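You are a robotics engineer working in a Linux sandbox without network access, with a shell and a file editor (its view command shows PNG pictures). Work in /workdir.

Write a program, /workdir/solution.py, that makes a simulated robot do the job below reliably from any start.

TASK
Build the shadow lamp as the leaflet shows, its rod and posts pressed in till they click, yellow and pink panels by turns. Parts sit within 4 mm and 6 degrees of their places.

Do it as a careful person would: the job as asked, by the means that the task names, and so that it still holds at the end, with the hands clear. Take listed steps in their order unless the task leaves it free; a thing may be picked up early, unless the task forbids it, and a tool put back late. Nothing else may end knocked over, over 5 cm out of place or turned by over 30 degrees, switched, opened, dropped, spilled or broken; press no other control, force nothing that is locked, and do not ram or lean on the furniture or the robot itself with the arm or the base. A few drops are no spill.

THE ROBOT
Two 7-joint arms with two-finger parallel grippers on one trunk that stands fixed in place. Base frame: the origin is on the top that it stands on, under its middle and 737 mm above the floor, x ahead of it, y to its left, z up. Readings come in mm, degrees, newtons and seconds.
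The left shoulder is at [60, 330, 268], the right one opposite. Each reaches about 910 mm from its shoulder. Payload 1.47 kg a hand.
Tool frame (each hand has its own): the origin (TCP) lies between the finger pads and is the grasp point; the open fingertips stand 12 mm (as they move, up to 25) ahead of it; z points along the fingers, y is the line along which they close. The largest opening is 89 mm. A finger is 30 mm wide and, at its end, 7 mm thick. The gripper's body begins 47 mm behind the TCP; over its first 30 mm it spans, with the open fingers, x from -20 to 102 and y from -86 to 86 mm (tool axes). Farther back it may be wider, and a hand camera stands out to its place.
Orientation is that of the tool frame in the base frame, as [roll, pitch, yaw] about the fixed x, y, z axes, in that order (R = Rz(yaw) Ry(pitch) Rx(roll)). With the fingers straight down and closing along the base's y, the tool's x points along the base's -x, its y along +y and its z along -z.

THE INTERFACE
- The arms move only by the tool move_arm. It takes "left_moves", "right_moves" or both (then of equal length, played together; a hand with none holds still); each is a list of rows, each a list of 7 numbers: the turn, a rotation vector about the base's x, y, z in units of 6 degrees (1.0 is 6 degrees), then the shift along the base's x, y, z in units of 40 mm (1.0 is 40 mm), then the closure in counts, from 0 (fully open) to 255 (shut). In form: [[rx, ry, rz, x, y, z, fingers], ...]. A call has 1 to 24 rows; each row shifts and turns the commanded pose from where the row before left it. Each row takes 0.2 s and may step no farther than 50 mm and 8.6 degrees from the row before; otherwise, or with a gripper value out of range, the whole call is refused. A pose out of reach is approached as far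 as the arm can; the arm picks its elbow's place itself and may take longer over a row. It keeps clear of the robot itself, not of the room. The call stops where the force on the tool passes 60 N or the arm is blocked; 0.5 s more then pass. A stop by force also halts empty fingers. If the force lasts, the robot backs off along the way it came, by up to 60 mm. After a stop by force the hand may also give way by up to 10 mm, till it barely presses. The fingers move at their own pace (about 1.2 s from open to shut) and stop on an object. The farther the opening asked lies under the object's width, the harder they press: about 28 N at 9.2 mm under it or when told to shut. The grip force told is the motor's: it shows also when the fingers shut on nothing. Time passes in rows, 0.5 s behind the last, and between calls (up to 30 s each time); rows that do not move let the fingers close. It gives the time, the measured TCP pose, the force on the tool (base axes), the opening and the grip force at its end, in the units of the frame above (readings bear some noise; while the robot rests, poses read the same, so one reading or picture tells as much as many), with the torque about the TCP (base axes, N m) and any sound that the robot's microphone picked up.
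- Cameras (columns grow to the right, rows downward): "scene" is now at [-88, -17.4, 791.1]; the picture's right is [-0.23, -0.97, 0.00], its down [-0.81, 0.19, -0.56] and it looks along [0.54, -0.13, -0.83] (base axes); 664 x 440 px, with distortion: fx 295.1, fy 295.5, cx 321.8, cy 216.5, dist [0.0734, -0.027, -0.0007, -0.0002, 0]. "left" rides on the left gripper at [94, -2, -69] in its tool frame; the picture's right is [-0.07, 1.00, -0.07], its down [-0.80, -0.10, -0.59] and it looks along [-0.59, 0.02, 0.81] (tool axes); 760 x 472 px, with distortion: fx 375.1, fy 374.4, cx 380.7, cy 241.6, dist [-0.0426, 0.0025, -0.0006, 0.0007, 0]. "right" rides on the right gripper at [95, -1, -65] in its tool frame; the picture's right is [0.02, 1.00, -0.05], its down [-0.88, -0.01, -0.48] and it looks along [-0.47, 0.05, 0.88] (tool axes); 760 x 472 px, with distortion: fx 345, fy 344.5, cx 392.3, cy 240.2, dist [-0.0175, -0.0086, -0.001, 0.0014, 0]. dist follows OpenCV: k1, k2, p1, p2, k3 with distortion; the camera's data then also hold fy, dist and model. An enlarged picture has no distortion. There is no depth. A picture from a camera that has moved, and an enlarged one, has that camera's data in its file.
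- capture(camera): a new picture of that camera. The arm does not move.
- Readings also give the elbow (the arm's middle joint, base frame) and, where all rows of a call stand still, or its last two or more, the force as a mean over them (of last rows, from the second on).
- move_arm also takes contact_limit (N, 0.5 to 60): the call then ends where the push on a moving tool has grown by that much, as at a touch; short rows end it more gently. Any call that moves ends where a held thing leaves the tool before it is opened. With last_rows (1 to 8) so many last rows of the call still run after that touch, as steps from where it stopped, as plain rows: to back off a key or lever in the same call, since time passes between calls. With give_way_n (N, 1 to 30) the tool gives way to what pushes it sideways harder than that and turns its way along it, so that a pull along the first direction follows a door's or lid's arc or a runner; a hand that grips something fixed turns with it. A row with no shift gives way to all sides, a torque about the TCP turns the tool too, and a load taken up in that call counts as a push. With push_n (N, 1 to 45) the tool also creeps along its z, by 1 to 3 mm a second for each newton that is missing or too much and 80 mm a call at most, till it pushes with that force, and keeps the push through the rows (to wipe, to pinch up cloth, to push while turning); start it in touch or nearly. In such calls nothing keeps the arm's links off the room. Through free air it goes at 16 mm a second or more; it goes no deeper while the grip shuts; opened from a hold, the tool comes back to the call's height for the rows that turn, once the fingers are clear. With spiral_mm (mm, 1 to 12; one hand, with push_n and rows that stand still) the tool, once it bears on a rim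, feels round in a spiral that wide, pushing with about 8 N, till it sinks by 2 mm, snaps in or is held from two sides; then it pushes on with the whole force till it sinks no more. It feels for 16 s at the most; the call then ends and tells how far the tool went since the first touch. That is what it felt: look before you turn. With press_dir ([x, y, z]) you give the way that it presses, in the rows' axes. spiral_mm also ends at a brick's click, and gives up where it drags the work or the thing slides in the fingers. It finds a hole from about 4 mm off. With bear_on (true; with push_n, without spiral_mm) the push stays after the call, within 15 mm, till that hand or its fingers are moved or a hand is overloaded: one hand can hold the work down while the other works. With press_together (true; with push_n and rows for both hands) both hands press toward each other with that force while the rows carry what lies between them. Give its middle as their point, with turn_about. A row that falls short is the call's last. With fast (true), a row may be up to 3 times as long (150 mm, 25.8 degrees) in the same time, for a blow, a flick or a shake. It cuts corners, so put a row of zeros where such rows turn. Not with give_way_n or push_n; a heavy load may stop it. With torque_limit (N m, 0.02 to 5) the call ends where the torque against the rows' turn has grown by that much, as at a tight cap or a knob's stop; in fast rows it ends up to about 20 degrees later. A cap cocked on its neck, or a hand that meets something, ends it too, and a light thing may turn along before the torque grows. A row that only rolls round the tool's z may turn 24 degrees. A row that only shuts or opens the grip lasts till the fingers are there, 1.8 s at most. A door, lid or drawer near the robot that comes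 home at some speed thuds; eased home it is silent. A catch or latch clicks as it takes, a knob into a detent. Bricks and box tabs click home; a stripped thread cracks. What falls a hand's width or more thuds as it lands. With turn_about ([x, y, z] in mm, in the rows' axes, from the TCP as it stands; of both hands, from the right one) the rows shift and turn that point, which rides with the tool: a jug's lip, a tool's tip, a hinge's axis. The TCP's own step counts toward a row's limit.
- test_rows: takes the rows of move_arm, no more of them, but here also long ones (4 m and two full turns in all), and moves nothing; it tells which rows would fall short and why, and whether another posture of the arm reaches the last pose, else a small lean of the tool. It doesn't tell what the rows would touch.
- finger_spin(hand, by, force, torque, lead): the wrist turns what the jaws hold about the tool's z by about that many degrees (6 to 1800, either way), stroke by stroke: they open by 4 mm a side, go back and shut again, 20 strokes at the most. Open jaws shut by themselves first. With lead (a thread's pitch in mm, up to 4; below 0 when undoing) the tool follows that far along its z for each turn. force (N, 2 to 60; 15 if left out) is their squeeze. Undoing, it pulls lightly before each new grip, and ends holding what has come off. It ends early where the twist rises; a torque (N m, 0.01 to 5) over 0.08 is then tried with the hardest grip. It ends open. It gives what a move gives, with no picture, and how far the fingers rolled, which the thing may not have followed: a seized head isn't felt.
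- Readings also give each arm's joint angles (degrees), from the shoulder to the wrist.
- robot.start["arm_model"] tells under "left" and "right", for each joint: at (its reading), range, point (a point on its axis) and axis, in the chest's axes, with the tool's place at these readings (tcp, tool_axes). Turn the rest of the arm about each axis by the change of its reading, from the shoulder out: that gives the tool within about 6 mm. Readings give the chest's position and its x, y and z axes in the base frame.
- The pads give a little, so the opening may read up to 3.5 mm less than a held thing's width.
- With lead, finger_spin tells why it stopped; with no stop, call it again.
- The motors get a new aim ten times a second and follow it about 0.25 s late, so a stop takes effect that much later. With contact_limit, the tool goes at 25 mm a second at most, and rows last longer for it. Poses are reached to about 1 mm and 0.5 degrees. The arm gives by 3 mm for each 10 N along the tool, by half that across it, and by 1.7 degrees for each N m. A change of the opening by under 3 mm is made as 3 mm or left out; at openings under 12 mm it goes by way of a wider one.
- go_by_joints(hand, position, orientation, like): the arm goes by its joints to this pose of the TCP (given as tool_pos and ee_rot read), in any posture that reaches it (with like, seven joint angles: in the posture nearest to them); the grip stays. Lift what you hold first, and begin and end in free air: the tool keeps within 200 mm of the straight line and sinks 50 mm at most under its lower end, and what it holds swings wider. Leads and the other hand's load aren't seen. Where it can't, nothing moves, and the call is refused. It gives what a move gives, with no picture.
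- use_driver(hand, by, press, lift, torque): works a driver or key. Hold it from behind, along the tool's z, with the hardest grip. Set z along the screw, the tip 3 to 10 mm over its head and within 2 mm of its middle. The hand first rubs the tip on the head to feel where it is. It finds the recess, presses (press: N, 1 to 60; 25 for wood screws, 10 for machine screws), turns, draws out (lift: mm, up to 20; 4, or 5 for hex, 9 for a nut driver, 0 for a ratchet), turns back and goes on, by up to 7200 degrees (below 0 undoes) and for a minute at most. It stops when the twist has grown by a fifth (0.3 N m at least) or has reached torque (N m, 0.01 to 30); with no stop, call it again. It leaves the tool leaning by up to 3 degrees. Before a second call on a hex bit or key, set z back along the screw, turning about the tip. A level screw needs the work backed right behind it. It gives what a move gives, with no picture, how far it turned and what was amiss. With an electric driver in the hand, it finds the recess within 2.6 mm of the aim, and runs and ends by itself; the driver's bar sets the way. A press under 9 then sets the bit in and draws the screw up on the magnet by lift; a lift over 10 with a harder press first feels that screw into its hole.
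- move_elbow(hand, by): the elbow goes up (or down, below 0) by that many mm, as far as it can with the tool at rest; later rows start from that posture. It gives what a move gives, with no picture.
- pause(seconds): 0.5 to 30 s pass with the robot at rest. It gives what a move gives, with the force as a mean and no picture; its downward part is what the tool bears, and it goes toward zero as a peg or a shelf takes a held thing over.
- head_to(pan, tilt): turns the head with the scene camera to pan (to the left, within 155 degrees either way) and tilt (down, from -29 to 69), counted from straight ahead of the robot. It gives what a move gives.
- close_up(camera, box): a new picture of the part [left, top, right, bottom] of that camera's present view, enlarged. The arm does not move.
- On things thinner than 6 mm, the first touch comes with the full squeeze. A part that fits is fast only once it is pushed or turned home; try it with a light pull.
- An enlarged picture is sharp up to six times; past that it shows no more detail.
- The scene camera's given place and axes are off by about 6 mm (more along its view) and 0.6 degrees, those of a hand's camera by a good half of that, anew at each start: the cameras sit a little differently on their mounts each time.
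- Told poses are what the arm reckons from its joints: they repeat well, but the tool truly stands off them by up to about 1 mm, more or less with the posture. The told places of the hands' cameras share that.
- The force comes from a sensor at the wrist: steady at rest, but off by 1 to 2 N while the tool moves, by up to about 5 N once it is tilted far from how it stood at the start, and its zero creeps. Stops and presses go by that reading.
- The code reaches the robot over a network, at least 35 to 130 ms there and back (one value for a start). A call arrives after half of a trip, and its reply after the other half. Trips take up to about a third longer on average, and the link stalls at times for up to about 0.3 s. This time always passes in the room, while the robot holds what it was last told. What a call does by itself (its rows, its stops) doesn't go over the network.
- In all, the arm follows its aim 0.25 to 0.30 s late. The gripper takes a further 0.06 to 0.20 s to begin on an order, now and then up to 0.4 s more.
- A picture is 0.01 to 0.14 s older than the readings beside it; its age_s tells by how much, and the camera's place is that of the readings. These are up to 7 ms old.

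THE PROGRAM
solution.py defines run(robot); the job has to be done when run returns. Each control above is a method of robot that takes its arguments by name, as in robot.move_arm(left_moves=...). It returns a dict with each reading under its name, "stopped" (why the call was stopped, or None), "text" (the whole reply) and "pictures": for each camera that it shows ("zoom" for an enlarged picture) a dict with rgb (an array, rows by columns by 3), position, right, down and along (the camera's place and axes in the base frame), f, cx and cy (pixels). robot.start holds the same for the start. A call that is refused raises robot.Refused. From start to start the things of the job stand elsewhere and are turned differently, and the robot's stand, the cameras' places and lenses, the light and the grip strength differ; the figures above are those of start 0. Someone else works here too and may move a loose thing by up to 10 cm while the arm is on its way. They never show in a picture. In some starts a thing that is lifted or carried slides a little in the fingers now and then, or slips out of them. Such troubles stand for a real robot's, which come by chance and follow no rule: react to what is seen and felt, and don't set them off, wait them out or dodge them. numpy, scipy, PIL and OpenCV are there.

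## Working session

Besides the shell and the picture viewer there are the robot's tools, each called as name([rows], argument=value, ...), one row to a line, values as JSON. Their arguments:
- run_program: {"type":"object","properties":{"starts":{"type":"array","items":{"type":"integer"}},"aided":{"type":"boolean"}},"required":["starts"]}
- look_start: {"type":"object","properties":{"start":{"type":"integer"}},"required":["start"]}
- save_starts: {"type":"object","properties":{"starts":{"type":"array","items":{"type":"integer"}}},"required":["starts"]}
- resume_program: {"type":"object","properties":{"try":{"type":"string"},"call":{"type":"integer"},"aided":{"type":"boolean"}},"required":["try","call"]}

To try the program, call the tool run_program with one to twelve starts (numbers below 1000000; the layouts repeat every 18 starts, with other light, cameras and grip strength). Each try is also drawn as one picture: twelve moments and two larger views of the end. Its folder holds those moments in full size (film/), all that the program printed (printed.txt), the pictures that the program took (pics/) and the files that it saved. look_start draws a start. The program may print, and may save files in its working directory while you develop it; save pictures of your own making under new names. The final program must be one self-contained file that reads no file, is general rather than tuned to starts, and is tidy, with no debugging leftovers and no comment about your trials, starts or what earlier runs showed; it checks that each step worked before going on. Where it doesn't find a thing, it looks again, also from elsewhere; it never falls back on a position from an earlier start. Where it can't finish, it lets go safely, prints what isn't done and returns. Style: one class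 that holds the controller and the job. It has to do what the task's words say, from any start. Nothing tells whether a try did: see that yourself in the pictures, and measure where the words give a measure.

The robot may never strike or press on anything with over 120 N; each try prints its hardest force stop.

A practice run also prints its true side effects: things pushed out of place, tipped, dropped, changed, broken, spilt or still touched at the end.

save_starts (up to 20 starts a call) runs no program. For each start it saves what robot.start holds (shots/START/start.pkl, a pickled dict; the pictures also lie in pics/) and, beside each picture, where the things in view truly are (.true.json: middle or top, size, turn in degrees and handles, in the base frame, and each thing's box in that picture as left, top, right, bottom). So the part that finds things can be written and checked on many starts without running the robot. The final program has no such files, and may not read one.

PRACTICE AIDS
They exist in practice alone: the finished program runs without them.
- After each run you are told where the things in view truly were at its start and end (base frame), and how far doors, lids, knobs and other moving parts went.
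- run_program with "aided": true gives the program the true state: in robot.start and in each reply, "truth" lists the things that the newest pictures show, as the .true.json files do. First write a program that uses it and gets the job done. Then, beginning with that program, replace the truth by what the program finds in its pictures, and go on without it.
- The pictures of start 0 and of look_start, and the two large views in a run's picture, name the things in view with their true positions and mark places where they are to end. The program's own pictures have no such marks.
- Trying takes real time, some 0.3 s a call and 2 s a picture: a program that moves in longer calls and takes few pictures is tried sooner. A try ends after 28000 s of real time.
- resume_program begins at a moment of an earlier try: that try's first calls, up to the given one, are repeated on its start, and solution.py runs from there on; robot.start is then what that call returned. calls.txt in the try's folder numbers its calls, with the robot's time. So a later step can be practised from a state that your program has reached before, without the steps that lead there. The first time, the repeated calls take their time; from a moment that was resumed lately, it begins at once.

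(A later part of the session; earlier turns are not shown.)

```bash
cd /workdir && cat runs/012_start0/log.txt | cut -c1-200
```

```text
[25] cal left [493.3 -55.    2.7] 0.9849 0.76 [0.51, 0.31, 0.17, 0.24, -2.03, 2.18]
[45] cal right [493.4 -55.3   3.4] 0.9841 0.77 [-0.12, -0.14, 0.36, -0.81, 5.94, 3.54]
[77] found roo64@238,-65 dru70@548,-206 rin73@448,-225 pin66@675,36 yel64@689,-115 yel64@673,-26 pin61@765,39 yel58@787,-112 pin57@777,-32 pos54@183,-186 pos54@318,-240 pos49@193,-246 pos47@315,-179 p
[77] PLAN rod [ 373.1 -126.1    3. ] left cost 1 tilt 0 spin 2>3 gap 14.4,40.0 reach 116,116 0s t=112 real=111
[79]   at [ 373.  -125.9  166.4] err [-0.1  0.2  0.1  0.  -0.2  0.6] J [ 64  19  -9 103   4  58  -1] w 15.1
[80]   fit sight_part rod sup 0.67 n 69 strain 1.0 d [ 0.5  0.2  0.  -1.3  1.5 -0.1] est-true [-1.   1.  -0.9] tilt 0.5/0
[89]   at [492.7 -55.  154.6] err [ 0.1 -0.1  0.1 -0.5  0.2  0.5] J [ 54  25 -15  97   7  59  -1] w 5.7
[91]   fit sight_seat base sup 0.68 n 769 strain 1.5 d [-0.   0.   0.  -0.6  0.5 -0.5] 
[91]   fit sight_seat rod sup 0.61 n 93 strain 1.5 d [ 0.2  0.9 -0.  -0.  -0.1 -0. ] est-true [-0.7  0.9 -1.2] tilt 0.9/1
[97]   ev stopped in row 6 (left hand): the force on the tool changed by as much as was asked; the commanded pose now li | None
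[97]     insert [-0.4 -1.   1.1] F [ 0.1 -0.2  0.9] w 5.7
[98]     press [-0.5 -0.7  0.9] F [0.  0.  3.3] w 5.7
[99]   ev None | snap
[99]     press [-0.1 -1.6 -0.2] F [-1.   1.   5.1] w 5.7
[100]     press [0.1 0.  1.1] F [ 0.  0. -2.] w 5.7
[103]   fit is_seated rod sup 0.76 n 56 strain 0.9 d [-0.   0.  -0.  -0.3 -0.3 -0.1] est-true [-0.6  1.  -0.5] tilt 0.1/0
[103] PLAN ring [ 448.3 -225.2    2.9] left cost 10 tilt 31 spin 1>6 gap 17.3,16.4 reach 55,57 0s t=160 real=159
[105]   at [ 443.3 -217.2  103.1] err [ 0.1 -0.1  0.2  0.  -0.6  0.4] J [ 58  32  -3 108   9  10  -6] w 52.1
[106]   fit sight_part ring sup 0.83 n 85 strain 1.1 d [ 0.7 -0.2 -0.   0.3  0.5  0.5] est-true [ 0.6  0.5 -0.3] tilt 0.6/0
[113]   at [485.  -48.9 172.5] err [-0.2 -0.4 -0.1 -0.   0.2  1.3] J [ 59   9 -17 130   2  12   3] w 38.9
[115]   fit sight_seat base sup 0.71 n 902 strain 0.9 d [ 0.  -0.  -0.1  0.6 -0.5 -0.2] 
[115]   fit sight_seat ring sup 0.76 n 148 strain 0.9 d [ 0.1  0.4  0.1 -0.1  0.   0.1] est-true [ 0.6  0.8 -0.1] tilt 0.1/1
[122]     insert [-1.  -0.2 36.3] F [ 0.2 -0.2  0.3] w 38.9
[125]   fit is_seated ring sup 0.83 n 77 strain 1.2 d [ 0.6  0.1  0.  -0.2 -0.5  1.1] est-true [1.  0.3 0.1] tilt 0.7/0
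[125] PLAN drum [ 547.6 -206.3    3.7] right cost 4 tilt 0 spin 7>4 gap 34.5,13.0 reach 116,116 0s t=192 real=191
[129]   at [ 547.2 -206.5  166.7] err [ 0.1 -0.1 -0.1 -0.1 -0.   0.9] J [ -5  10  20 116  -4  54  -4] w 30.0
[130]   fit sight_part drum sup 0.81 n 170 strain 4.2 d [-0.1 -0.1  0.  -0.8 -0.3 -2. ] est-true [-0.4 -0.6 -3.3] tilt 0.3/0
[138]   at [493.1 -55.2 180.3] err [-0.1 -0.  -0.   0.9 -0.1  0. ] J [  7  12  27 112  -7  58   1] w 16.8
[140]   fit sight_seat base sup 0.72 n 908 strain 2.6 d [ 0.   0.  -0.1 -0.4 -0.8  0.8] 
[140]   fit sight_seat drum sup 0.69 n 225 strain 2.0 d [-0.2  0.4  0.  -0.2  0.  -0.5] est-true [-1.1 -0.8 -2.9] tilt 0.6/0
[142]     insert [ 0.1  0.  -1.2] F [ 0.  -0.2  0.6] w 16.8
[145]   fit is_seated drum sup 0.85 n 170 strain 1.5 d [ 0.1 -0.2  0.   0.6  0.  -1.9] est-true [ 0.2 -0.1 -3.3] tilt 0.3/0
[145] PLAN post [ 317.8 -240.1    2.8] right cost 2 tilt -0 spin 2>-4 gap 14.5,14.5 reach 41,116 0s t=222 real=227
[147]   at [ 317.8 -239.9  203.8] err [-0.2 -0.3 -0.   0.   0.  -0.2] J [  1 -41  16 154  11  66 -12] w 18.9
[148]   fit sight_part post sup 0.76 n 100 strain 1.2 d [ 0.1 -0.3  0.  -0.3 -0.3  0.1] est-true [-0.  -0.5 -0.6] tilt 0.4/0
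[159]   at [448.7   3.3 174.9] err [-0.1  0.1  0.   0.  -0.4  0.2] J [  8  13  35 113  -9  57  11] w 9.2
[161]   fit sight_seat base sup 0.69 n 558 strain 0.5 d [-0.  -0.   0.  -0.1  0.   0.2] 
[161]   fit sight_seat post sup 0.63 n 128 strain 1.9 d [-0.1 -0.2 -0.  -0.4 -0.1 -0.4] est-true [-0.7 -0.6 -1.1] tilt 0.2/0
[165]   ev stopped in row 6 (right hand): the force on the tool changed by as much as was asked; the commanded pose now l | None
[165]     insert [-0.3 -0.5  0.6] F [ 0.  -0.3  0. ] w 9.2
[166]     press [-0.5 -0.4  0.5] F [ 0.  -0.4  3.5] w 9.2
[167]     press [-1.4 -0.3  0.5] F [-0.3 -0.9  6.3] w 9.2
[168]     press [ 0.5 -0.3  0.6] F [ 0.5 -0.1  0.3] w 9.2
[171]   fit is_seated post sup 0.75 n 85 strain 0.4 d [ 0.2 -0.4 -0.  -0.  -0.1 -0.7] est-true [-0.9 -0.9 -2. ] tilt 0.6/0
[178]     press [448.3   3.2 195.8] F [-0.2 -0.4  2.9] w 0.0
[179]     press [448.3   3.6 195.6] F [-0.1 -0.2  5.8] w 0.0
[180]     press [448.3   3.3 195.5] F [ 0.2 -0.4  7.3] w 0.0
[181]     press [448.8   3.5 195.3] F [ 0.1 -0.5  9.7] w 0.0
[182]     press [448.5   3.8 195.2] F [ 0.3 -0.2 12.9] w 0.0
[183]     press [448.1   3.3 195.2] F [ 0.2  0.1 15.4] w 0.0
[184]   ev None | snap
[184]     press [447.5   3.  194.2] F [-1.1 -1.2 18. ] w 0.0
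[185]     press [447.6   2.7 195.1] F [-0.1 -0.3 -0.2] w 0.0
[186] PLAN post [ 314.7 -179.3    3.2] right cost 4 tilt -0 spin -24>-22 gap 17.1,24.3 reach 67,114 0s t=270 real=289
[188]   at [ 320.8 -178.2  204.1] err [ 0.3 -0.  -0.   0.5  0.   0.5] J [  5 -35  23 150  15  64  11] w 18.9
[189]   fit sight_part post sup 0.72 n 95 strain 1.1 d [ 0.1 -0.3 -0.  -0.5 -0.   0.2] est-true [-0.1 -0.3 -0.1] tilt 0.2/0
[197]   at [572.  -47.  175.7] err [-0.1 -0.  -0.1 -0.5  0.2  0.9] J [  7  27  27  93 -14  64  31] w 9.2
[199]   fit sight_seat base sup 0.68 n 758 strain 1.1 d [-0.   0.  -0.   0.1  0.4 -0.3] 
[199]   fit sight_seat post sup 0.71 n 109 strain 1.3 d [-0.   0.1 -0.  -0.2  0.1 -0.3] est-true [-0.6 -0.2 -0.5] tilt 0.3/0
[201]   ev stopped in row 6 (right hand): the force on the tool changed by as much as was asked; the commanded pose now l | None
[201]     insert [ 0.5 -1.1  1.4] F [-0.2 -0.4  0.2] w 9.2
[202]     press [ 0.7 -1.4  1.3] F [-0.5 -0.7  3. ] w 9.2
[203]     press [ 0.4 -1.5  1.2] F [-0.5 -0.5  5.7] w 9.2
[204]     press [ 0.7 -2.9  1.2] F [-0.6 -1.2  8. ] w 9.2
[205]     press [ 0.3 -0.7  1.1] F [ 0.3 -0.7  0.3] w 9.2
[208]   fit is_seated post sup 0.78 n 87 strain 1.1 d [ 0.  -0.1 -0.   0.1  0.5  1.1] est-true [ 0.   0.1 -0.4] tilt 0.2/0
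[212]     press [565.4 -47.1 196.1] F [-0.1 -0.1  0. ] w 0.0
[213]     press [565.8 -46.8 196. ] F [-0.1 -0.1  2.6] w 0.0
[214]     press [566.6 -46.9 195.6] F [-0.1  0.   5. ] w 0.0
[215]     press [565.5 -46.9 195.5] F [-0.4 -0.2  5.7] w 0.0
[216]     press [566.  -46.8 195.3] F [-0.2 -0.3  8.6] w 0.0
[217]     press [566.1 -46.6 195.2] F [-0.1 -0.1 11.1] w 0.0
[218]     press [566.5 -47.1 195.1] F [ 0.2 -0.2 13.6] w 0.0
[219]     press [566.1 -47.2 194.9] F [ 0.2 -0.1 16.2] w 0.0
[220]   ev None | snap
[220]     press [565.1 -46.9 194.3] F [-0.4 -0.7 17.9] w 0.0
[221]     press [565.8 -46.7 198.7] F [ 0.1  0.  -0.1] w 0.0
[222] PLAN post [ 284.  -177.4    3. ] right cost 2 tilt -0 spin 2>-3 gap 24.3,13.4 reach 40,116 0s t=312 real=358
[224]   at [ 284.  -177.1  204. ] err [ 0.1 -0.3 -0.3 -0.4 -0.2 -0. ] J [  8 -43  23 154  16  68 -17] w 18.9
[225]   fit sight_part post sup 0.74 n 100 strain 1.5 d [ 0.3 -0.3  0.   0.2 -0.1 -0. ] est-true [-0.3 -0.7 -0.5] tilt 0.3/0
[232]   at [ 536.5 -115.1  174.7] err [ 0.2  0.  -0.2  0.6  0.4 -0.7] J [ -1  14  27 110  -7  57   8] w 9.2
[234]   fit sight_seat base sup 0.68 n 496 strain 0.1 d [-0.   0.   0.  -0.1  0.   0. ] 
[234]   fit sight_seat post sup 0.67 n 123 strain 1.2 d [-0.1 -0.   0.  -0.2 -0.2 -0.3] est-true [-1.1  0.1 -0.4] tilt 0.2/0
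[240]   ev stopped in row 6 (right hand): the force on the tool changed by as much as was asked; the commanded pose now l | None
[240]     insert [0.6 0.2 1.3] F [ 0.1 -0.2  0. ] w 9.2
[241]     press [ 1.  -0.1  1.2] F [-0.3 -0.3  3.2] w 9.2
[242]     press [1.6 0.  1.1] F [-0.4 -0.4  5.9] w 9.2
[243]     press [ 1.9 -0.8  0.8] F [-0.5  0.   8.7] w 9.2
[244]     press [-0.  -0.3  1. ] F [0.6 0.4 0.2] w 9.2
[247]   fit is_seated post sup 0.76 n 86 strain 0.8 d [ 0.  -0.3 -0.   0.2 -0.3  0.3] est-true [-0.7 -0.3 -1.2] tilt 0.4/0
[255]     press [ 535.3 -115.3  195.9] F [ 0.2 -0.4  0. ] w 0.0
[256]     press [ 535.5 -115.1  195.6] F [0.2 0.  2.9] w 0.0
[257]     press [ 535.4 -115.3  195.4] F [ 0.  -0.2  6. ] w 0.0
[258]     press [ 535.9 -115.3  195.3] F [ 0.3 -0.3  8.6] w 0.0
[259]     press [ 536.4 -115.2  195.3] F [ 0.2 -0.2 11.5] w 0.0
[260]     press [ 535.1 -115.   195.3] F [ 0.1 -0.4 14. ] w 0.0
[261]   ev None | snap
[261]     press [ 535.1 -115.4  194.1] F [ 0.3  0.  15. ] w 0.0
[262]     press [ 535.7 -114.9  197.5] F [-0.1 -0.3 -0.2] w 0.0
[263] PLAN post [ 271.1 -228.4    2.8] left cost 3 tilt 0 spin 1>-4 gap 24.3,13.6 reach 106,116 0s t=359 real=432
[268]   at [ 270.6 -228.4  203.7] err [ 0.1  0.1  0.  -0.5  0.1  0.1] J [ 28  39  58  85 -34  75  20] w 18.9
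[269]   fit sight_part post sup 0.64 n 100 strain 0.7 d [-0.1  0.1 -0.  -0.9  0.5  0. ] est-true [ 0.1  1.3 -0.7] tilt 0.1/0
[279]   at [521.8  12.1 175.3] err [-0.1  0.1  0.1 -0.8 -0.5  0.8] J [-11  30  55  99 -27  64  14] w 9.2
[281]   fit sight_seat base sup 0.65 n 415 strain 0.8 d [-0.   0.  -0.  -0.1  0.2 -0.2] 
[281]   fit sight_seat post sup 0.64 n 122 strain 1.3 d [ 0.1  0.7 -0.  -0.1  0.2 -0.1] est-true [-0.9  0.3 -0.9] tilt 1.0/1
[284]   ev stopped in row 6 (left hand): the force on the tool changed by as much as was asked; the commanded pose now li | None
[284]     insert [0.2 0.1 0.7] F [ 0.1 -0.1  0.8] w 9.2
[285]     press [0.3 0.2 0.7] F [0.2 0.1 3.1] w 9.2
[286]     press [-0.5  0.7  0.5] F [-0.3  0.6  6.5] w 9.2
[287]     press [-1.5  0.2  0.5] F [-0.6 -0.1  9.2] w 9.2
[288]     press [0.2 0.2 0.7] F [ 0.6 -0.3  0.3] w 9.2
[291]   fit is_seated post sup 0.75 n 84 strain 0.6 d [-0.4 -0.6 -0.   0.   0.2 -0.6] est-true [-0.7  1.  -2.3] tilt 0.8/0
[298]     press [521.3  13.2 195.6] F [0.  0.  2.9] w 0.0
[299]     press [520.3  13.5 195.3] F [ 0.  -0.1  5.8] w 0.0
[300]     press [521.3  13.2 195.4] F [0.1 0.2 8.5] w 0.0
[301]     press [520.5  13.4 195.1] F [-0.1  0.1 11.5] w 0.0
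[302]     press [520.5  13.3 194.9] F [-0.1 -0.1 14.4] w 0.0
[303]   ev None | snap
[303]     press [520.9  14.  194.1] F [ 0.6 -0.9 14.5] w 0.0
[304]     press [520.8  13.9 195.1] F [ 0.  -0.1 -0.1] w 0.0
[305] PLAN post [ 193.4 -246.1    2.5] left cost 2 tilt 0 spin 8>10 gap 21.3,13.5 reach 111,94 0s t=412 real=522
[310] FAIL the arm fell short
[310]   at [ 193.5 -245.8  203.5] err [ -0.   -0.2   0.1  -0.2  -0.4 -53.3] J [74 23  3 82 -1 75  9] w 18.9
[310] Traceback (most recent call last):
  File "solution.py", line 1293, in run
    b=_G.b=Dev(r);b.info={};b.run()
                            ~~~~~^^
  File "solution.py", line 1205, in run
    self.assemble()
    ~~~~~~~~~~~~~^^
  File "solution.py", line 1198, in assemble
    self.pick(plan)
    ~~~~~~~~~^^^^^^
  File "solution.py", line 1071, in pick
    self.travel(hand, within_reach(self.shoulder[hand], above))
    ~~~~~~~~~~~^^^^^^^^^^^^^^^^^^^^^^^^^^^^^^^^^^^^^^^^^^^^^^^^
  File "solution.py", line 1272, in travel
    try: return super().travel(hand,goal,*a,**k)
                ~~~~~~~~~~~~~~^^^^^^^^^^^^^^^^^^
  File "solution.py", line 836, in travel
    self.require(self.is_at(hand, goal), 'the arm fell short')
    ~~~~~~~~~~~~^^^^^^^^^^^^^^^^^^^^^^^^^^^^^^^^^^^^^^^^^^^^^^
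  File "solution.py", line 1270, in require
    super().require(c,t)
    ~~~~~~~~~~~~~~~^^^^^
  File "solution.py", line 766, in require
    raise RuntimeError(trouble)
RuntimeError: the arm fell short
```

```bash
cd /workdir && cat src/a_geo.py src/b_shapes.py
```

```text
"""Builds the shadow lamp: rod, light ring, drum, posts, yellow panels, pink panels, roof.

Lengths are in mm and poses are 4 x 4 matrices in the robot's base frame. A part's own frame has
its origin under its middle and z up, as it stands in the lamp.
"""
import itertools
from types import SimpleNamespace as Record

import cv2
import numpy as np
from scipy.spatial import cKDTree
from scipy.spatial.transform import Rotation

HANDS = ('right', 'left')
ORIGIN = np.zeros(3)
UP = np.array([0.0, 0.0, 1.0])
FINGERS_DOWN = np.diag([1.0, -1.0, -1.0])
FACES = 16
FINGERTIP = 23.6


# ---------------------------------------------------------------- geometry

def rotation(vector):
    return Rotation.from_rotvec(vector, degrees=True).as_matrix()


def turn_vector(matrix):
    return Rotation.from_matrix(matrix).as_rotvec(degrees=True)


def about_z(degrees):
    return rotation(np.multiply.outer(degrees, UP))


def unit(v):
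    return v / np.maximum(np.linalg.norm(v, axis=-1, keepdims=True), 1e-12)


def polar(radius, degrees, z=0.0):
    a = np.radians(degrees)
    return np.array([radius * np.cos(a), radius * np.sin(a), z])


def bearing(v):
    return np.degrees(np.arctan2(v[..., 1], v[..., 0]))


def wrap(degrees, period=360.0):
    return (degrees + period / 2) % period - period / 2


def angle_between(a, b):
    return np.degrees(np.arccos(np.clip((unit(a) * unit(b)).sum(-1), -1, 1)))


def swing(a, b):
    """The shortest turn that takes direction a to direction b, as a rotation vector."""
    return unit(np.cross(a, b)) * angle_between(a, b)


def frame(turn=np.eye(3), place=ORIGIN):
    turn, place = np.asarray(turn), np.asarray(place)
    pose = np.zeros(np.broadcast_shapes(turn.shape[:-2], place.shape[:-1]) + (4, 4))
    pose[..., :3, :3], pose[..., :3, 3], pose[..., 3, 3] = turn, place, 1
    return pose


def inverse(pose):
    return np.linalg.inv(pose)


def apply(pose, points):
    points = np.asarray(points, float)
    if points.ndim == 1:
        return pose[..., :3, :3] @ points + pose[..., :3, 3]
    return points @ np.swapaxes(pose[..., :3, :3], -1, -2) + pose[..., None, :3, 3]


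def shifted(pose, by):
    return frame(place=by) @ pose


def raised(pose, by):
    return shifted(pose, UP * by)


def at_least(pose, height):
    return raised(pose, max(0.0, height - pose[2, 3]))


def twist(x):
    """The pose of a turn (degrees, the first three numbers) and a shift (the last three)."""
    x = np.asarray(x, float)
    return frame(rotation(x[..., :3]), x[..., 3:])


def tool_turn(yaw, tilt=0.0):
    """Fingers down with the camera toward yaw, then swung toward the camera's side by tilt."""
    return about_z(yaw) @ rotation(np.multiply.outer(tilt, [0, -1.0, 0])) @ FINGERS_DOWN


def combinations(*values):
    return [v.ravel() for v in np.meshgrid(*[np.asarray(v, float) for v in values], indexing='ij')]


def segment(a, b, n):
    """Points and tangents along a straight edge."""
    a, b = np.asarray(a, float), np.asarray(b, float)
    t = (np.arange(n)[:, None] + 0.5) / n
    return np.hstack([a + t * (b - a), np.tile(unit(b - a), (n, 1))])


def circle(centre, radius, n, turn=np.eye(3)):
    """Points and tangents along a round edge, level unless it is turned."""
    a = np.arange(n) * 2 * np.pi / n
    c, s, o = np.cos(a), np.sin(a), np.zeros(n)
    return np.hstack([centre + radius * np.c_[c, s, o] @ turn.T, np.c_[-s, c, o] @ turn.T])


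def cone(centre, r0, z0, r1, z1, sides=FACES):
    """An upright frustum as half spaces: rows of normal and offset."""
    a = (np.arange(FACES) % sides + 0.5) * 2 * np.pi / sides
    k = np.cos(np.pi / sides)
    out = np.c_[np.cos(a), np.sin(a), np.zeros(FACES)]
    normals = unit(out * (z1 - z0) + UP * k * (r0 - r1))
    offsets = (normals * (centre + out * k * r0 + UP * z0)).sum(1)
    return np.vstack([np.c_[normals, offsets], [0, 0, 1, z1], [0, 0, -1, -z0]])


def block(centre, half, turn=np.eye(3)):
    """A box as half spaces, with as many rows as a frustum has."""
    normals = np.vstack([turn.T, -turn.T])
    return np.c_[normals, normals @ centre + np.tile(half, 2)][np.arange(FACES + 2) % 6]


def solids_at(pose, solids):
    normals = solids[..., :3] @ pose[:3, :3].T
    return np.dstack([normals, solids[..., 3] + normals @ pose[:3, 3]])


def hidden(points, eye, solids, skin=0.25):
    """Which of the points the solids hide from the eye."""
    rays, covered = np.float32(points - eye).T, np.zeros(len(points), bool)
    for solid in solids:
        room = np.float32(solid[:, 3] - skin - solid[:, :3] @ eye)
        closing = np.float32(solid[:, :3]) @ rays / np.copysign(np.abs(room) + 1e-6, room)[:, None]
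        enter, leave = closing[room < 0].min(0, initial=np.inf), closing[room >= 0].max(0, initial=1)
        covered |= enter > leave
    return covered


# ---------------------------------------------------------------- the parts' shapes

COLUMNS = dict(edges=6, prints=6, rounds=5, balls=4)


def merged(*shapes, **more):
    """One shape of several: sharp edges, printed edges, round walls, solids and covering balls."""
    pieces = [vars(s) for s in shapes] + [more]
    shape = Record(**{key: np.vstack([np.reshape(p.get(key, ()), (-1, width)) for p in pieces])
                      for key, width in COLUMNS.items()})
    shape.solids = np.vstack([np.reshape(p.get('solids', ()), (-1, FACES + 2, 4)) for p in pieces])
    return shape


def scaled(shape, s):
    return Record(edges=shape.edges * [s, s, s, 1, 1, 1], prints=shape.prints * [s, s, s, 1, 1, 1],
                  rounds=shape.rounds * [s, s, s, s, 1], solids=shape.solids * [1, 1, 1, s],
                  balls=shape.balls * s)


def lathe(profile, rims, centre=ORIGIN, n=20):
    """A turned body from its (radius, height) profile; rims lists the corners that show."""
    rounds, solids, balls = [], [], []
    for (r0, z0), (r1, z1) in zip(profile, profile[1:]):
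        if z1 > z0:
            solids.append(cone(centre, r0, z0, r1, z1))
            for r, _, z in segment([r0, 0, z0], [r1, 0, z1], int((z1 - z0) / 6) + 2)[:, :3]:
                rounds.append([*centre[:2], z, r, (r1 - r0) / (z1 - z0)])
                if r < 6:
                    balls.append([*centre[:2], z, r])
                else:
                    balls += [[*p[:3], 4] for p in circle(centre + UP * z, r - 3.5, int(r * 0.7))]
    edges = [circle(centre + UP * profile[i][1], profile[i][0], n) for i in rims]
    return merged(edges=edges, rounds=rounds, solids=solids, balls=balls)


def slab(centre, half, turn=np.eye(3), step=7):
    counts = [int(2 * h / step) + 1 for h in half]
    cells = np.transpose(combinations(*[(np.arange(n) + 0.5) / n * 2 - 1 for n in counts]))
    radius = np.linalg.norm(np.divide(half, counts)) * 0.9
    return merged(solids=block(np.asarray(centre, float), half, turn),
                  balls=np.c_[centre + cells * half @ turn.T, np.full(len(cells), radius)])


def socket(centre, outer, mouth, bore):
    wall = lathe([(outer, 9.4), (outer, 21.7)], [], centre)
    return merged(wall, edges=[circle(centre + UP * z, r, 20)
                               for r, z in ((outer, 23.2), (mouth, 23.2), (bore, 21.7))])


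def base_shape():
    pieces = [socket(ORIGIN, 8.66, 4.46, 2.96)]
    for a in range(0, 360, 60):
        turn = about_z(a + 30)
        pieces.append(merged(socket(polar(75, a), 9.45, 6.4, 4.88),
                             edges=segment(polar(92.6, a, 9.4), polar(92.6, a + 60, 9.4), 16)))
        for side in (-1, 1):
            lines = [segment(turn @ [64.95 + side * w, -25, z], turn @ [64.95 + side * w, 25, z], 8)
                     for w, z in ((6.05, 25.1), (2.05, 23.0))]
            pieces.append(merged(slab(turn @ [64.95 + side * 4.05, 0, 11.5], [2, 27, 11.5], turn, 9),
                                 solids=block(turn @ [64.95 + side * 5, 0, 12.5], [1, 27, 12.5], turn),
                                 edges=lines))
    return merged(*pieces, solids=cone(ORIGIN, 92.6, 0, 92.6, 9.4, 6))


def ring_shape():
    return merged(lathe([(20.1, 0), (20.1, 15.4)], [0, 1], n=40), edges=circle(UP * 15.4, 3.55, 20),
                  balls=[[*polar(12.5, a, 18), 3] for a in range(0, 360, 30)])


def drum_shape():
    return merged(lathe([(41.6, 0), (41.6, 68)], [0, 1], n=48),
                  lathe([(8.65, 68), (8.65, 83.4), (6.7, 85.4)], [1]), edges=circle(UP * 68, 40.6, 48))


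def panel_shape():
    corners = np.array([[-26.8, 0, 0], [26.8, 0, 0], [26.8, 0, 136.5], [-26.8, 0, 136.5]])
    face, upright = np.array([0, 2.0, 0]), rotation([90, 0, 0])
    edges, prints = [], []
    for a, b in zip(corners, np.roll(corners, 1, axis=0)):
        edges.append(segment(a - face * 0.8, a + face * 0.8, 3))
        edges += [segment(a + f, b + f, int(np.linalg.norm(b - a) / 7)) for f in (face, -face)]
    for centre in [f + UP * z for f in (face, -face) for z in (36.95, 68.25, 99.55)]:
        prints.append(circle(centre, 4.1, 8, upright))
        for k in range(4):
            petal = circle(centre + upright @ polar(8.2, 90 * k), 5.8, 12, upright)
            prints.append(petal[np.array([-2, 0, 2]) + 3 * k])
    return merged(slab(UP * 68.25, [26.8, 2, 68.25], step=6), edges=np.vstack(edges),
                  prints=np.vstack(prints))


def roof_shape():
    pieces = [lathe([(9.3, 27.6), (10.6, 33.5), (10.6, 49), (5.8, 55.8)], [2, 3])]
    for a in range(0, 360, 60):
        corner, turn = polar(75, a), about_z(a + 30)
        spoke = segment(polar(68, a, 7), polar(10, a, 30), 9)[:, :3]
        lines = [segment(turn @ [x, -27, z], turn @ [x, 27, z], 8)
                 for x in (59.45, 70.45) for z in (0, 7.2)]
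        pieces.append(merged(lathe([(10.1, 0), (10.1, 7.2)], [1], corner, 14),
                             edges=circle(corner + UP * 7.2, 3.8, 14), balls=np.c_[spoke, [4] * 9]))
        pieces.append(merged(slab(turn @ [64.95, 0, 3.6], [5.5, 35, 3.6], turn, 8), edges=lines))
    return merged(*pieces)


def fingers_shape(opening):
    """The outline of the wide open fingers, as their own hand's camera sees it."""
    w = opening / 2 + 0.35
    lines = [([-15.7, w, -8], [-15.7, w, 8]), ([-11, w, 11.8], [11, w, 11.8]),
             ([15, w + 3, 10.5], [15, w + 6, 10.5]), ([15, w + 6.9, -8], [15, w + 6.9, 8])]
    edges = np.vstack([segment(a, b, 12) for a, b in lines])
    return merged(edges=[edges, edges * [1, -1, 1, 1, -1, 1]])


BOARD = np.array([340, 156])
BOARD_THICKNESS = 12
STICKS = ('rod', 'post')
SHAPES = dict(
    base=base_shape(), ring=ring_shape(), drum=drum_shape(), panel=panel_shape(), roof=roof_shape(),
    rod=lathe([(2.85, 0), (2.85, 115.1), (1.0, 120.1)], [0, 2], n=14),
    post=lathe([(4.4, 0), (4.8, 1.5), (4.8, 144), (3.3, 144), (3.3, 152.5), (1.2, 157.5)], [0, 2, 5], n=16),
    holder=merged(lathe([(11.9, 0), (11.9, 29.3)], [1]), edges=circle(UP * 29.3, 4.85, 16)))


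# How many there are of each kind, and how much of its outline must show for one to count as found.
KIT = dict(base=(1, 0.42), roof=(1, 0.46), drum=(1, 0.42), ring=(1, 0.32), panel=(6, 0.46), post=(6, 0.32),
           rod=(1, 0.34), holder=(7, 0.26))
```

```bash
cd /workdir && cat src/c_vision.py
```

```text
# ---------------------------------------------------------------- seeing

CELL = 1.5


def make_view(picture, correction=np.eye(4), solids=merged().solids):
    """A picture with its camera's true pose and the solids (fingers) that stand before it."""
    axes = np.transpose([picture['right'], picture['down'], picture['along']])
    return Record(image=np.asarray(picture['rgb']), blurred={}, solids=solids,
                  pose=frame(axes, picture['position']) @ correction, dist=picture.get('dist'),
                  focal=np.array([picture['f'], picture.get('fy', picture['f'])]),
                  centre=np.array([picture['cx'], picture['cy']]) - 0.5)


def blurred(view, sigma):
    if sigma not in view.blurred:
        view.blurred[sigma] = cv2.GaussianBlur(view.image.astype(np.float32), (0, 0), sigma)
    return view.blurred[sigma]


def project(view, points):
    q = (np.asarray(points, float) - view.pose[:3, 3]) @ view.pose[:3, :3]
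    depth = np.maximum(q[..., 2], 1.0)
    x, y = q[..., 0] / depth, q[..., 1] / depth
    if view.dist is not None:
        k1, k2, p1, p2 = view.dist[:4]
        r2 = np.minimum(x * x + y * y, 2.6)
        g = 1 + k1 * r2 + k2 * r2 * r2 + 2 * np.clip(p1 * y + p2 * x, -0.1, 0.1)
        x, y = x * g + p2 * r2, y * g + p1 * r2
    return np.stack([x, y], -1) * view.focal + view.centre


def in_picture(view, pixels, border=3):
    return ((pixels > border) & (pixels < np.array(view.image.shape[1::-1]) - 1 - border)).all(-1)


def sample(image, pixels):
    flat = pixels.reshape(-1, 2).astype(np.float32)
    padded = np.vstack([flat, np.zeros((-len(flat) % 1024 + 1024, 2), np.float32)])
    out = cv2.remap(image, padded.reshape(-1, 1024, 2), None, cv2.INTER_LINEAR,
                    borderMode=cv2.BORDER_REPLICATE)
    return out.reshape((-1,) + image.shape[2:])[:len(flat)].reshape(pixels.shape[:-1] + image.shape[2:])


def chroma(colours):
    return (colours + 4.0) / (colours + 4.0).sum(-1, keepdims=True)


def outline(shape, eye):
    """Points and tangents of the edges and silhouettes that an eye sees, in the shape's frame."""
    rows = [shape.edges]
    if abs(eye[1]) > 0.12 * np.linalg.norm(eye):
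        rows.append(shape.prints)
    centres, radii, slopes = shape.rounds[:, :3], shape.rounds[:, 3], shape.rounds[:, 4]
    e = eye - centres
    cosine = (radii + slopes * e[:, 2]) / np.maximum(np.hypot(e[:, 0], e[:, 1]), 1e-6)
    for side in (-1, 1):
        a = np.arctan2(e[:, 1], e[:, 0]) + side * np.arccos(np.clip(cosine, -1, 1))
        out = np.c_[np.cos(a), np.sin(a), 0 * a]
        rows.append(np.c_[centres + radii[:, None] * out,
                          unit(slopes[:, None] * out + UP)][np.abs(cosine) < 0.97])
    rows = np.vstack(rows)
    return rows[~hidden(rows[:, :3], eye, shape.solids)]


def in_sight(view, points, others, skin=0.1):
    """Which points the picture shows, with neither fingers nor the other parts before them."""
    eye, pixels = view.pose[:3, 3], project(view, points)
    seen = in_picture(view, pixels) & ~hidden(points, eye, view.solids)
    for other in others:
        spread = project(view, apply(other.pose, other.shape.edges[:, :3]))
        near = seen & ((pixels > spread.min(0) - 15) & (pixels < spread.max(0) + 15)).all(1)
        if near.any():
            seen[near] = ~hidden(points[near], eye, solids_at(other.pose, other.shape.solids), skin)
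    return seen


def probe(view, shape, pose, others, reach):
    """The picture's edges to both sides of each outline point: their offsets and their weights."""
    eye = view.pose[:3, 3]
    rows = outline(shape, apply(inverse(pose), eye))
    rows = rows[in_sight(view, apply(pose, rows[:, :3]), others)]
    if len(rows) < 4:
        return None
    points = apply(pose, rows[:, :3])
    pixels = project(view, points)
    along = unit(project(view, points + 0.1 * rows[:, 3:] @ pose[:3, :3].T) - pixels)
    across = along[:, ::-1] * [-1, 1]
    density = view.focal[0] / ((points - eye) @ view.pose[:3, 2])
    step = np.maximum(0.5, reach * density / 4)
    blur = 0.8 * 2.0 ** np.clip(np.round(np.log2(np.median(step))), 0, 2)
    offsets = step[:, None] * np.arange(-13, 14)
    lines = pixels[:, None] + offsets[..., None] * across[:, None]
    a, b, c = (sample(blurred(view, blur), lines + k * 1.5 * blur * along[:, None]) for k in (-1, 0, 1))
    mean = (a + b + c) / 3
    rise = np.linalg.norm(mean[:, 2:] - mean[:, :-2], axis=2) * blur / (2 * step[:, None])
    before, peak, after = rise[:, :-2], rise[:, 1:-1], rise[:, 2:]
    strength = (peak - np.linalg.norm(c - a, axis=2)[:, 2:-2] / 2 - 0.3).clip(0)
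    strength *= (peak >= before) & (peak > after)
    between = np.clip(0.5 * (before - after) / np.minimum(before - 2 * peak + after, -1e-6), -1, 1)
    slope = ((project(view, points[:, None] + 0.1 * np.eye(3)) - pixels[:, None]) * across[:, None]).sum(2)
    return Record(points=points, view=view, slope=10 * slope / density[:, None], pixels=pixels,
                  offsets=(offsets[:, 2:-2] + between * step[:, None]) / density[:, None],
                  weights=strength / (strength + 5), width=np.maximum(reach, 0.7 / density))


def fit(shape, pose, views, leeway, reaches, others=(), anchor=None, pivot=None):
    """Moves a shape from the expected pose until its outline lies on the pictures' edges.

    leeway tells how far it may be turned and shifted, about the anchor's axes, and how many percent
    larger it may be. With a pivot (in the camera's frame), the camera's turn about it is found too.
    """
    anchor = pose if anchor is None else anchor
    seat = [1e-4] * 6 if pivot is None else [0.25, 0.25, 0.2, 0.15, 0.15, 0.3]
    hinge = frame(place=ORIGIN if pivot is None else pivot)
    apart = np.ptp([view.pose[:3, 3] for view in views], axis=0).max() > 30
    slack = [0.5 if apart else 1e-4] * (3 * len(views))
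    prior = np.r_[(list(leeway) + [1e-4])[:7], seat, slack] ** -2.0
    x = np.zeros(len(prior))
    found = Record(pose=pose, support=0.0, count=0, size=1.0, seat=np.eye(4), strain=0.0)
    for reach in reaches:
        body, probes, blocks = scaled(shape, found.size), [], []
        for i, view in enumerate(views):
            own = slice(13 + 3 * i, 16 + 3 * i)
            camera = view.pose @ found.seat @ frame(place=x[own])
            p = probe(Record(**{**vars(view), 'pose': camera}), body, found.pose, others, reach)
            if p:
                rows = np.zeros((len(p.points), len(x)))
                rows[:, :3] = np.radians(np.cross(p.points - apply(anchor, x[3:6]), p.slope)) @ anchor[:3, :3]
                rows[:, 3:6] = p.slope @ anchor[:3, :3]
                rows[:, 6] = ((p.points - found.pose[:3, 3]) * p.slope).sum(1) / 100
                rows[:, 7:10] = -np.radians(np.cross(p.points - (camera @ hinge)[:3, 3], p.slope)) @ camera[:3, :3]
                rows[:, 10:13] = rows[:, own] = -p.slope @ camera[:3, :3]
                probes.append(p)
                blocks.append(rows)
        if not probes:
            break
        jacobian, start = np.vstack(blocks), x.copy()
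        offsets, weights, width = (np.concatenate([getattr(p, key) for p in probes])
                                   for key in ('offsets', 'weights', 'width'))
        for _ in range(6):
            misses = offsets - (jacobian @ (x - start))[:, None]
            votes = weights * np.exp(-0.5 * (misses / width[:, None]) ** 2) + 1e-12
            total = votes.sum(1)
            trust = total / (total + 0.12)
            weighted = jacobian.T * (trust / width ** 2)
            x = x + np.linalg.solve(weighted @ jacobian + np.diag(prior),
                                    weighted @ ((votes * misses).sum(1) / total) - prior * x)
        found = Record(pose=anchor @ twist(x[:6]) @ inverse(anchor) @ pose, size=1 + x[6] / 100,
                       seat=hinge @ twist(x[7:13]) @ inverse(hinge), count=len(trust),
                       support=trust.sum() / (len(trust) + 4), strain=np.sqrt((prior * x * x)[:6].sum()))
    return found


def edge_field(image):
    """Edge directions as doubled angles, of length one where an edge is clear."""
    gx, gy = (cv2.Sobel(image, -1, dx, 1 - dx, scale=1 / 8) for dx in (1, 0))
    xx, yy, xy = (np.einsum('ijk,ijk->ij', a, b) for a, b in ((gx, gx), (gy, gy), (gx, gy)))
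    return np.dstack([yy - xx, -2 * xy]) / (xx + yy + 12)[..., None]


def open_to_view(view, points):
    """Pixels of a grid of points, and which of them lie in the picture and clear of the fingers."""
    pixels, coarse = project(view, points), points[::6, ::6]
    covered = hidden(coarse.reshape(-1, 3), view.pose[:3, 3], view.solids, -2).reshape(coarse.shape[:2])
    return pixels, in_picture(view, pixels) & (cv2.resize(np.float32(covered), points.shape[1::-1]) == 0)


def level_edges(views, grid, height):
    """The edges that the views agree on in a level plane over the grid."""
    total, count = 0.0, 1.0
    for view in views:
        pixels, seen = open_to_view(view, grid + UP * height)
        total = total + edge_field(sample(blurred(view, 0.8), pixels)) * seen[..., None]
        count = count + seen[..., None]
    return np.float32(total / count)


def upright_edges(views, grid, radius, low, high):
    """How well the views agree on an upright cylinder's two sides at each point of the grid."""
    total, count = 0.0, 1.0
    for view in views:
        field = edge_field(blurred(view, 0.8))
        away = (grid - view.pose[:3, 3]) * [1, 1, 0]
        beside = unit(np.cross(away, UP)) * radius
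        seen = np.linalg.norm(away, axis=2) > 50
        seen &= open_to_view(view, grid + UP * low)[1] & open_to_view(view, grid + UP * high)[1]
        sides = []
        for side in (-1, 1):
            foot, top = (project(view, (grid + side * beside + UP * z)[seen]) for z in (low, high))
            dx, dy = unit(top - foot).T
            mean = sum(sample(field, foot + t * (top - foot)) for t in np.linspace(0, 1, 10)) / 10
            sides.append(mean[:, 0] * (dx * dx - dy * dy) + mean[:, 1] * 2 * dx * dy)
        score = np.zeros(seen.shape)
        score[seen] = 0.7 * np.min(sides, axis=0) + 0.3 * np.max(sides, axis=0)
        total, count = total + score, count + seen
    return np.float32(total / count)


def top_view(views, grid):
    """The colours that most views see at the grid's points."""
    layers = []
    for view in views:
        pixels, seen = open_to_view(view, grid)
        layers.append(np.where(seen[..., None], sample(blurred(view, 0.8), pixels), np.inf))
    layers = np.sort(layers, axis=0)
    middle = np.take_along_axis(layers, np.isfinite(layers).sum(0, keepdims=True) // 2, axis=0)[0]
    return np.float32(np.nan_to_num(middle, posinf=0))


def stamped(score, offsets, weights):
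    """The weighted mean of a map over offsets (mm) from each of its cells."""
    cells = np.round(offsets[:, :2] / CELL).astype(int)
    half = np.abs(cells).max()
    kernel = np.zeros((2 * half + 1, 2 * half + 1), np.float32)
    np.add.at(kernel, (half + cells[:, 1], half + cells[:, 0]), np.divide(weights, len(cells)))
    return cv2.filter2D(score, -1, kernel, borderType=cv2.BORDER_CONSTANT)


def matched(field, edges, pose):
    """How well level edges at a pose fit an edge field, when shifted to each of its cells."""
    offsets, angles = apply(pose, edges[:, :3]), 2 * np.radians(bearing(edges[:, 3:] @ pose[:3, :3].T))
    return stamped(field[..., 0], offsets, np.cos(angles)) + stamped(field[..., 1], offsets, np.sin(angles))


def peaks(board, grid, poses, maps, count):
    """Poses at the highest peaks of the maps, of which there is one for each pose on the board."""
    maps = np.array(maps)
    top = maps.max(0)
    rows, columns = np.nonzero(top >= cv2.dilate(top, np.ones((5, 5))))
    order = np.argsort(-top[rows, columns])[:count]
    return [frame(board[:3, :3], grid[r, c]) @ poses[maps[:, r, c].argmax()]
            for r, c in zip(rows[order], columns[order])]


def standing_guesses(kind, shape, size, views, board, grid):
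    """Likely poses of the parts of one kind that stand upright on the board."""
    if kind in STICKS:
        radius, top = (4.8, 140) if kind == 'post' else (2.85, 113)
        return peaks(board, grid, [np.eye(4)], [upright_edges(views, grid, radius * size, 40, top * size)], 26)
    height, symmetry, count = dict(base=(23.2, 60, 2), roof=(7.2, 60, 3), drum=(68, 1, 3), ring=(15.4, 1, 2),
                                   holder=(29.3, 1, 18), panel=(136.5, 180, 24))[kind]
    field = level_edges(views, grid, height * size)
    edges = shape.edges[np.abs(shape.edges[:, 2] - height * size) < 2.5]
    poses = frame(about_z(np.arange(0, symmetry, 3)))
    maps = [matched(field, edges, pose) for pose in poses]
    if kind == 'panel':
        sides = upright_edges(views, grid, 0, 25, 130 * size)
        for score, pose in zip(maps, poses):
            a, b = (stamped(sides, apply(pose, [[x * size, 0, 0]]), 1) for x in (-26, 26))
            score += np.minimum(a, b) + (a + b) / 2
    return peaks(board, grid, poses, maps, count)


def ring_guesses(level_guesses, colours, board, grid):
    """Poses on the board, on its edge and beside it, at the guesses and at the top view's white spots."""
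    white = cv2.blur(colours.min(2), (15, 15))
    around = np.uint8(np.abs(np.hypot(*np.mgrid[-24:25, -24:25]) - 23) < 1)
    spots = peaks(board, grid, [np.eye(4)], [white - cv2.dilate(white, around)], 2)
    leans = [twist([*polar(20, a), 0, 0, -5]) for a in range(0, 360, 90)]
    return [pose @ lean for pose in level_guesses + spots
            for lean in [np.eye(4), frame(place=-BOARD_THICKNESS * UP)] + leans]


def nearest_views(views, point, count):
    views = [view for view in views if in_picture(view, project(view, point))] or views
    return sorted(views, key=lambda view: np.linalg.norm(view.pose[:3, 3] - point))[:count]


def pinkness(panel, views, others):
    """Blue's share against green's on a panel's paper."""
    spots = np.transpose(combinations([-19, 19], [-2.2, 2.2], range(30, 125, 10)))
    colours = [sample(view.image, project(view, points[in_sight(view, points, others)]))
               for view in views for points in [apply(panel.pose, spots)]
               if abs(unit(apply(inverse(panel.pose), view.pose[:3, 3]))[1]) > 0.15]
    colours = np.vstack(colours + [[100, 100, 70]]) + 1.0
    return np.median(colours[:, 2] / colours[:, 1])


def own_support(part, views, others):
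    """How much of a part's outline shows where no other part can account for the edges."""
    votes = [np.zeros(40)]
    for view in nearest_views(views, part.pose[:3, 3] + UP * 50, 10):
        p = probe(view, part.shape, part.pose, (), 0.6)
        if p:
            alone = in_sight(view, 3 * p.points - 2 * view.pose[:3, 3], others, -1.5)
            votes.append((p.weights * np.exp(-0.5 * (p.offsets / p.width[:, None]) ** 2)).sum(1)[alone])
    votes = np.concatenate(votes)
    return np.mean(votes / (votes + 0.12))


def overlap(a, b):
    upper = a.shape.balls[a.shape.balls[:, 2] >= np.median(a.shape.balls[:, 2])]
    return load_gap(a.pose[None], upper, balls_at(b.pose, b.shape.balls))[0] < (2 if a.kind in STICKS else -4)


def find_board(view):
    """Where the red base and the wooden board under it roughly are, from the head's picture."""
    cell = 4
    x, y = np.meshgrid(np.arange(0, 1100, cell), np.arange(-700, 700, cell))
    grid = np.dstack([x, y, 0.0 * x + 20])
    hue = chroma(sample(blurred(view, 0.8), project(view, grid)))
    r = np.hypot(*np.mgrid[-30:31, -30:31]) * cell
    disc, band = r < 70, (r > 100) & (r < 120)
    red = cv2.filter2D(np.clip(hue[..., 0] - hue[..., 1], 0.1, 0.35), -1, disc / disc.sum() - band / band.sum())
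    row, column = np.unravel_index(red.argmax(), red.shape)
    base = grid[row, column] * [1, 1, 0]
    wood = np.median(hue[np.abs(np.linalg.norm(grid - base, axis=2) - 114) < 12], axis=0)
    wooden = np.float32(np.exp(-0.5 * ((hue - wood) ** 2).sum(2) / 0.04 ** 2))
    boards = []
    for angle in range(0, 180, 2):
        warp = cv2.getRotationMatrix2D((float(column), float(row)), angle, 1)
        warp[:, 2] += [150 - column, 150 - row]
        cover = cv2.blur(cv2.warpAffine(wooden, warp, (300, 300)), tuple(2 * BOARD // cell))[120:180, 120:180]
        j, i = np.unravel_index(cover.argmax(), cover.shape)
        boards.append((cover.max(), frame(about_z(angle), base) @ frame(place=np.array([i - 30, j - 30, 0]) * cell)))
    return base, max(boards, key=lambda b: b[0])[1]


def best(fits):
    return max(fits, key=lambda found: found.support)
```

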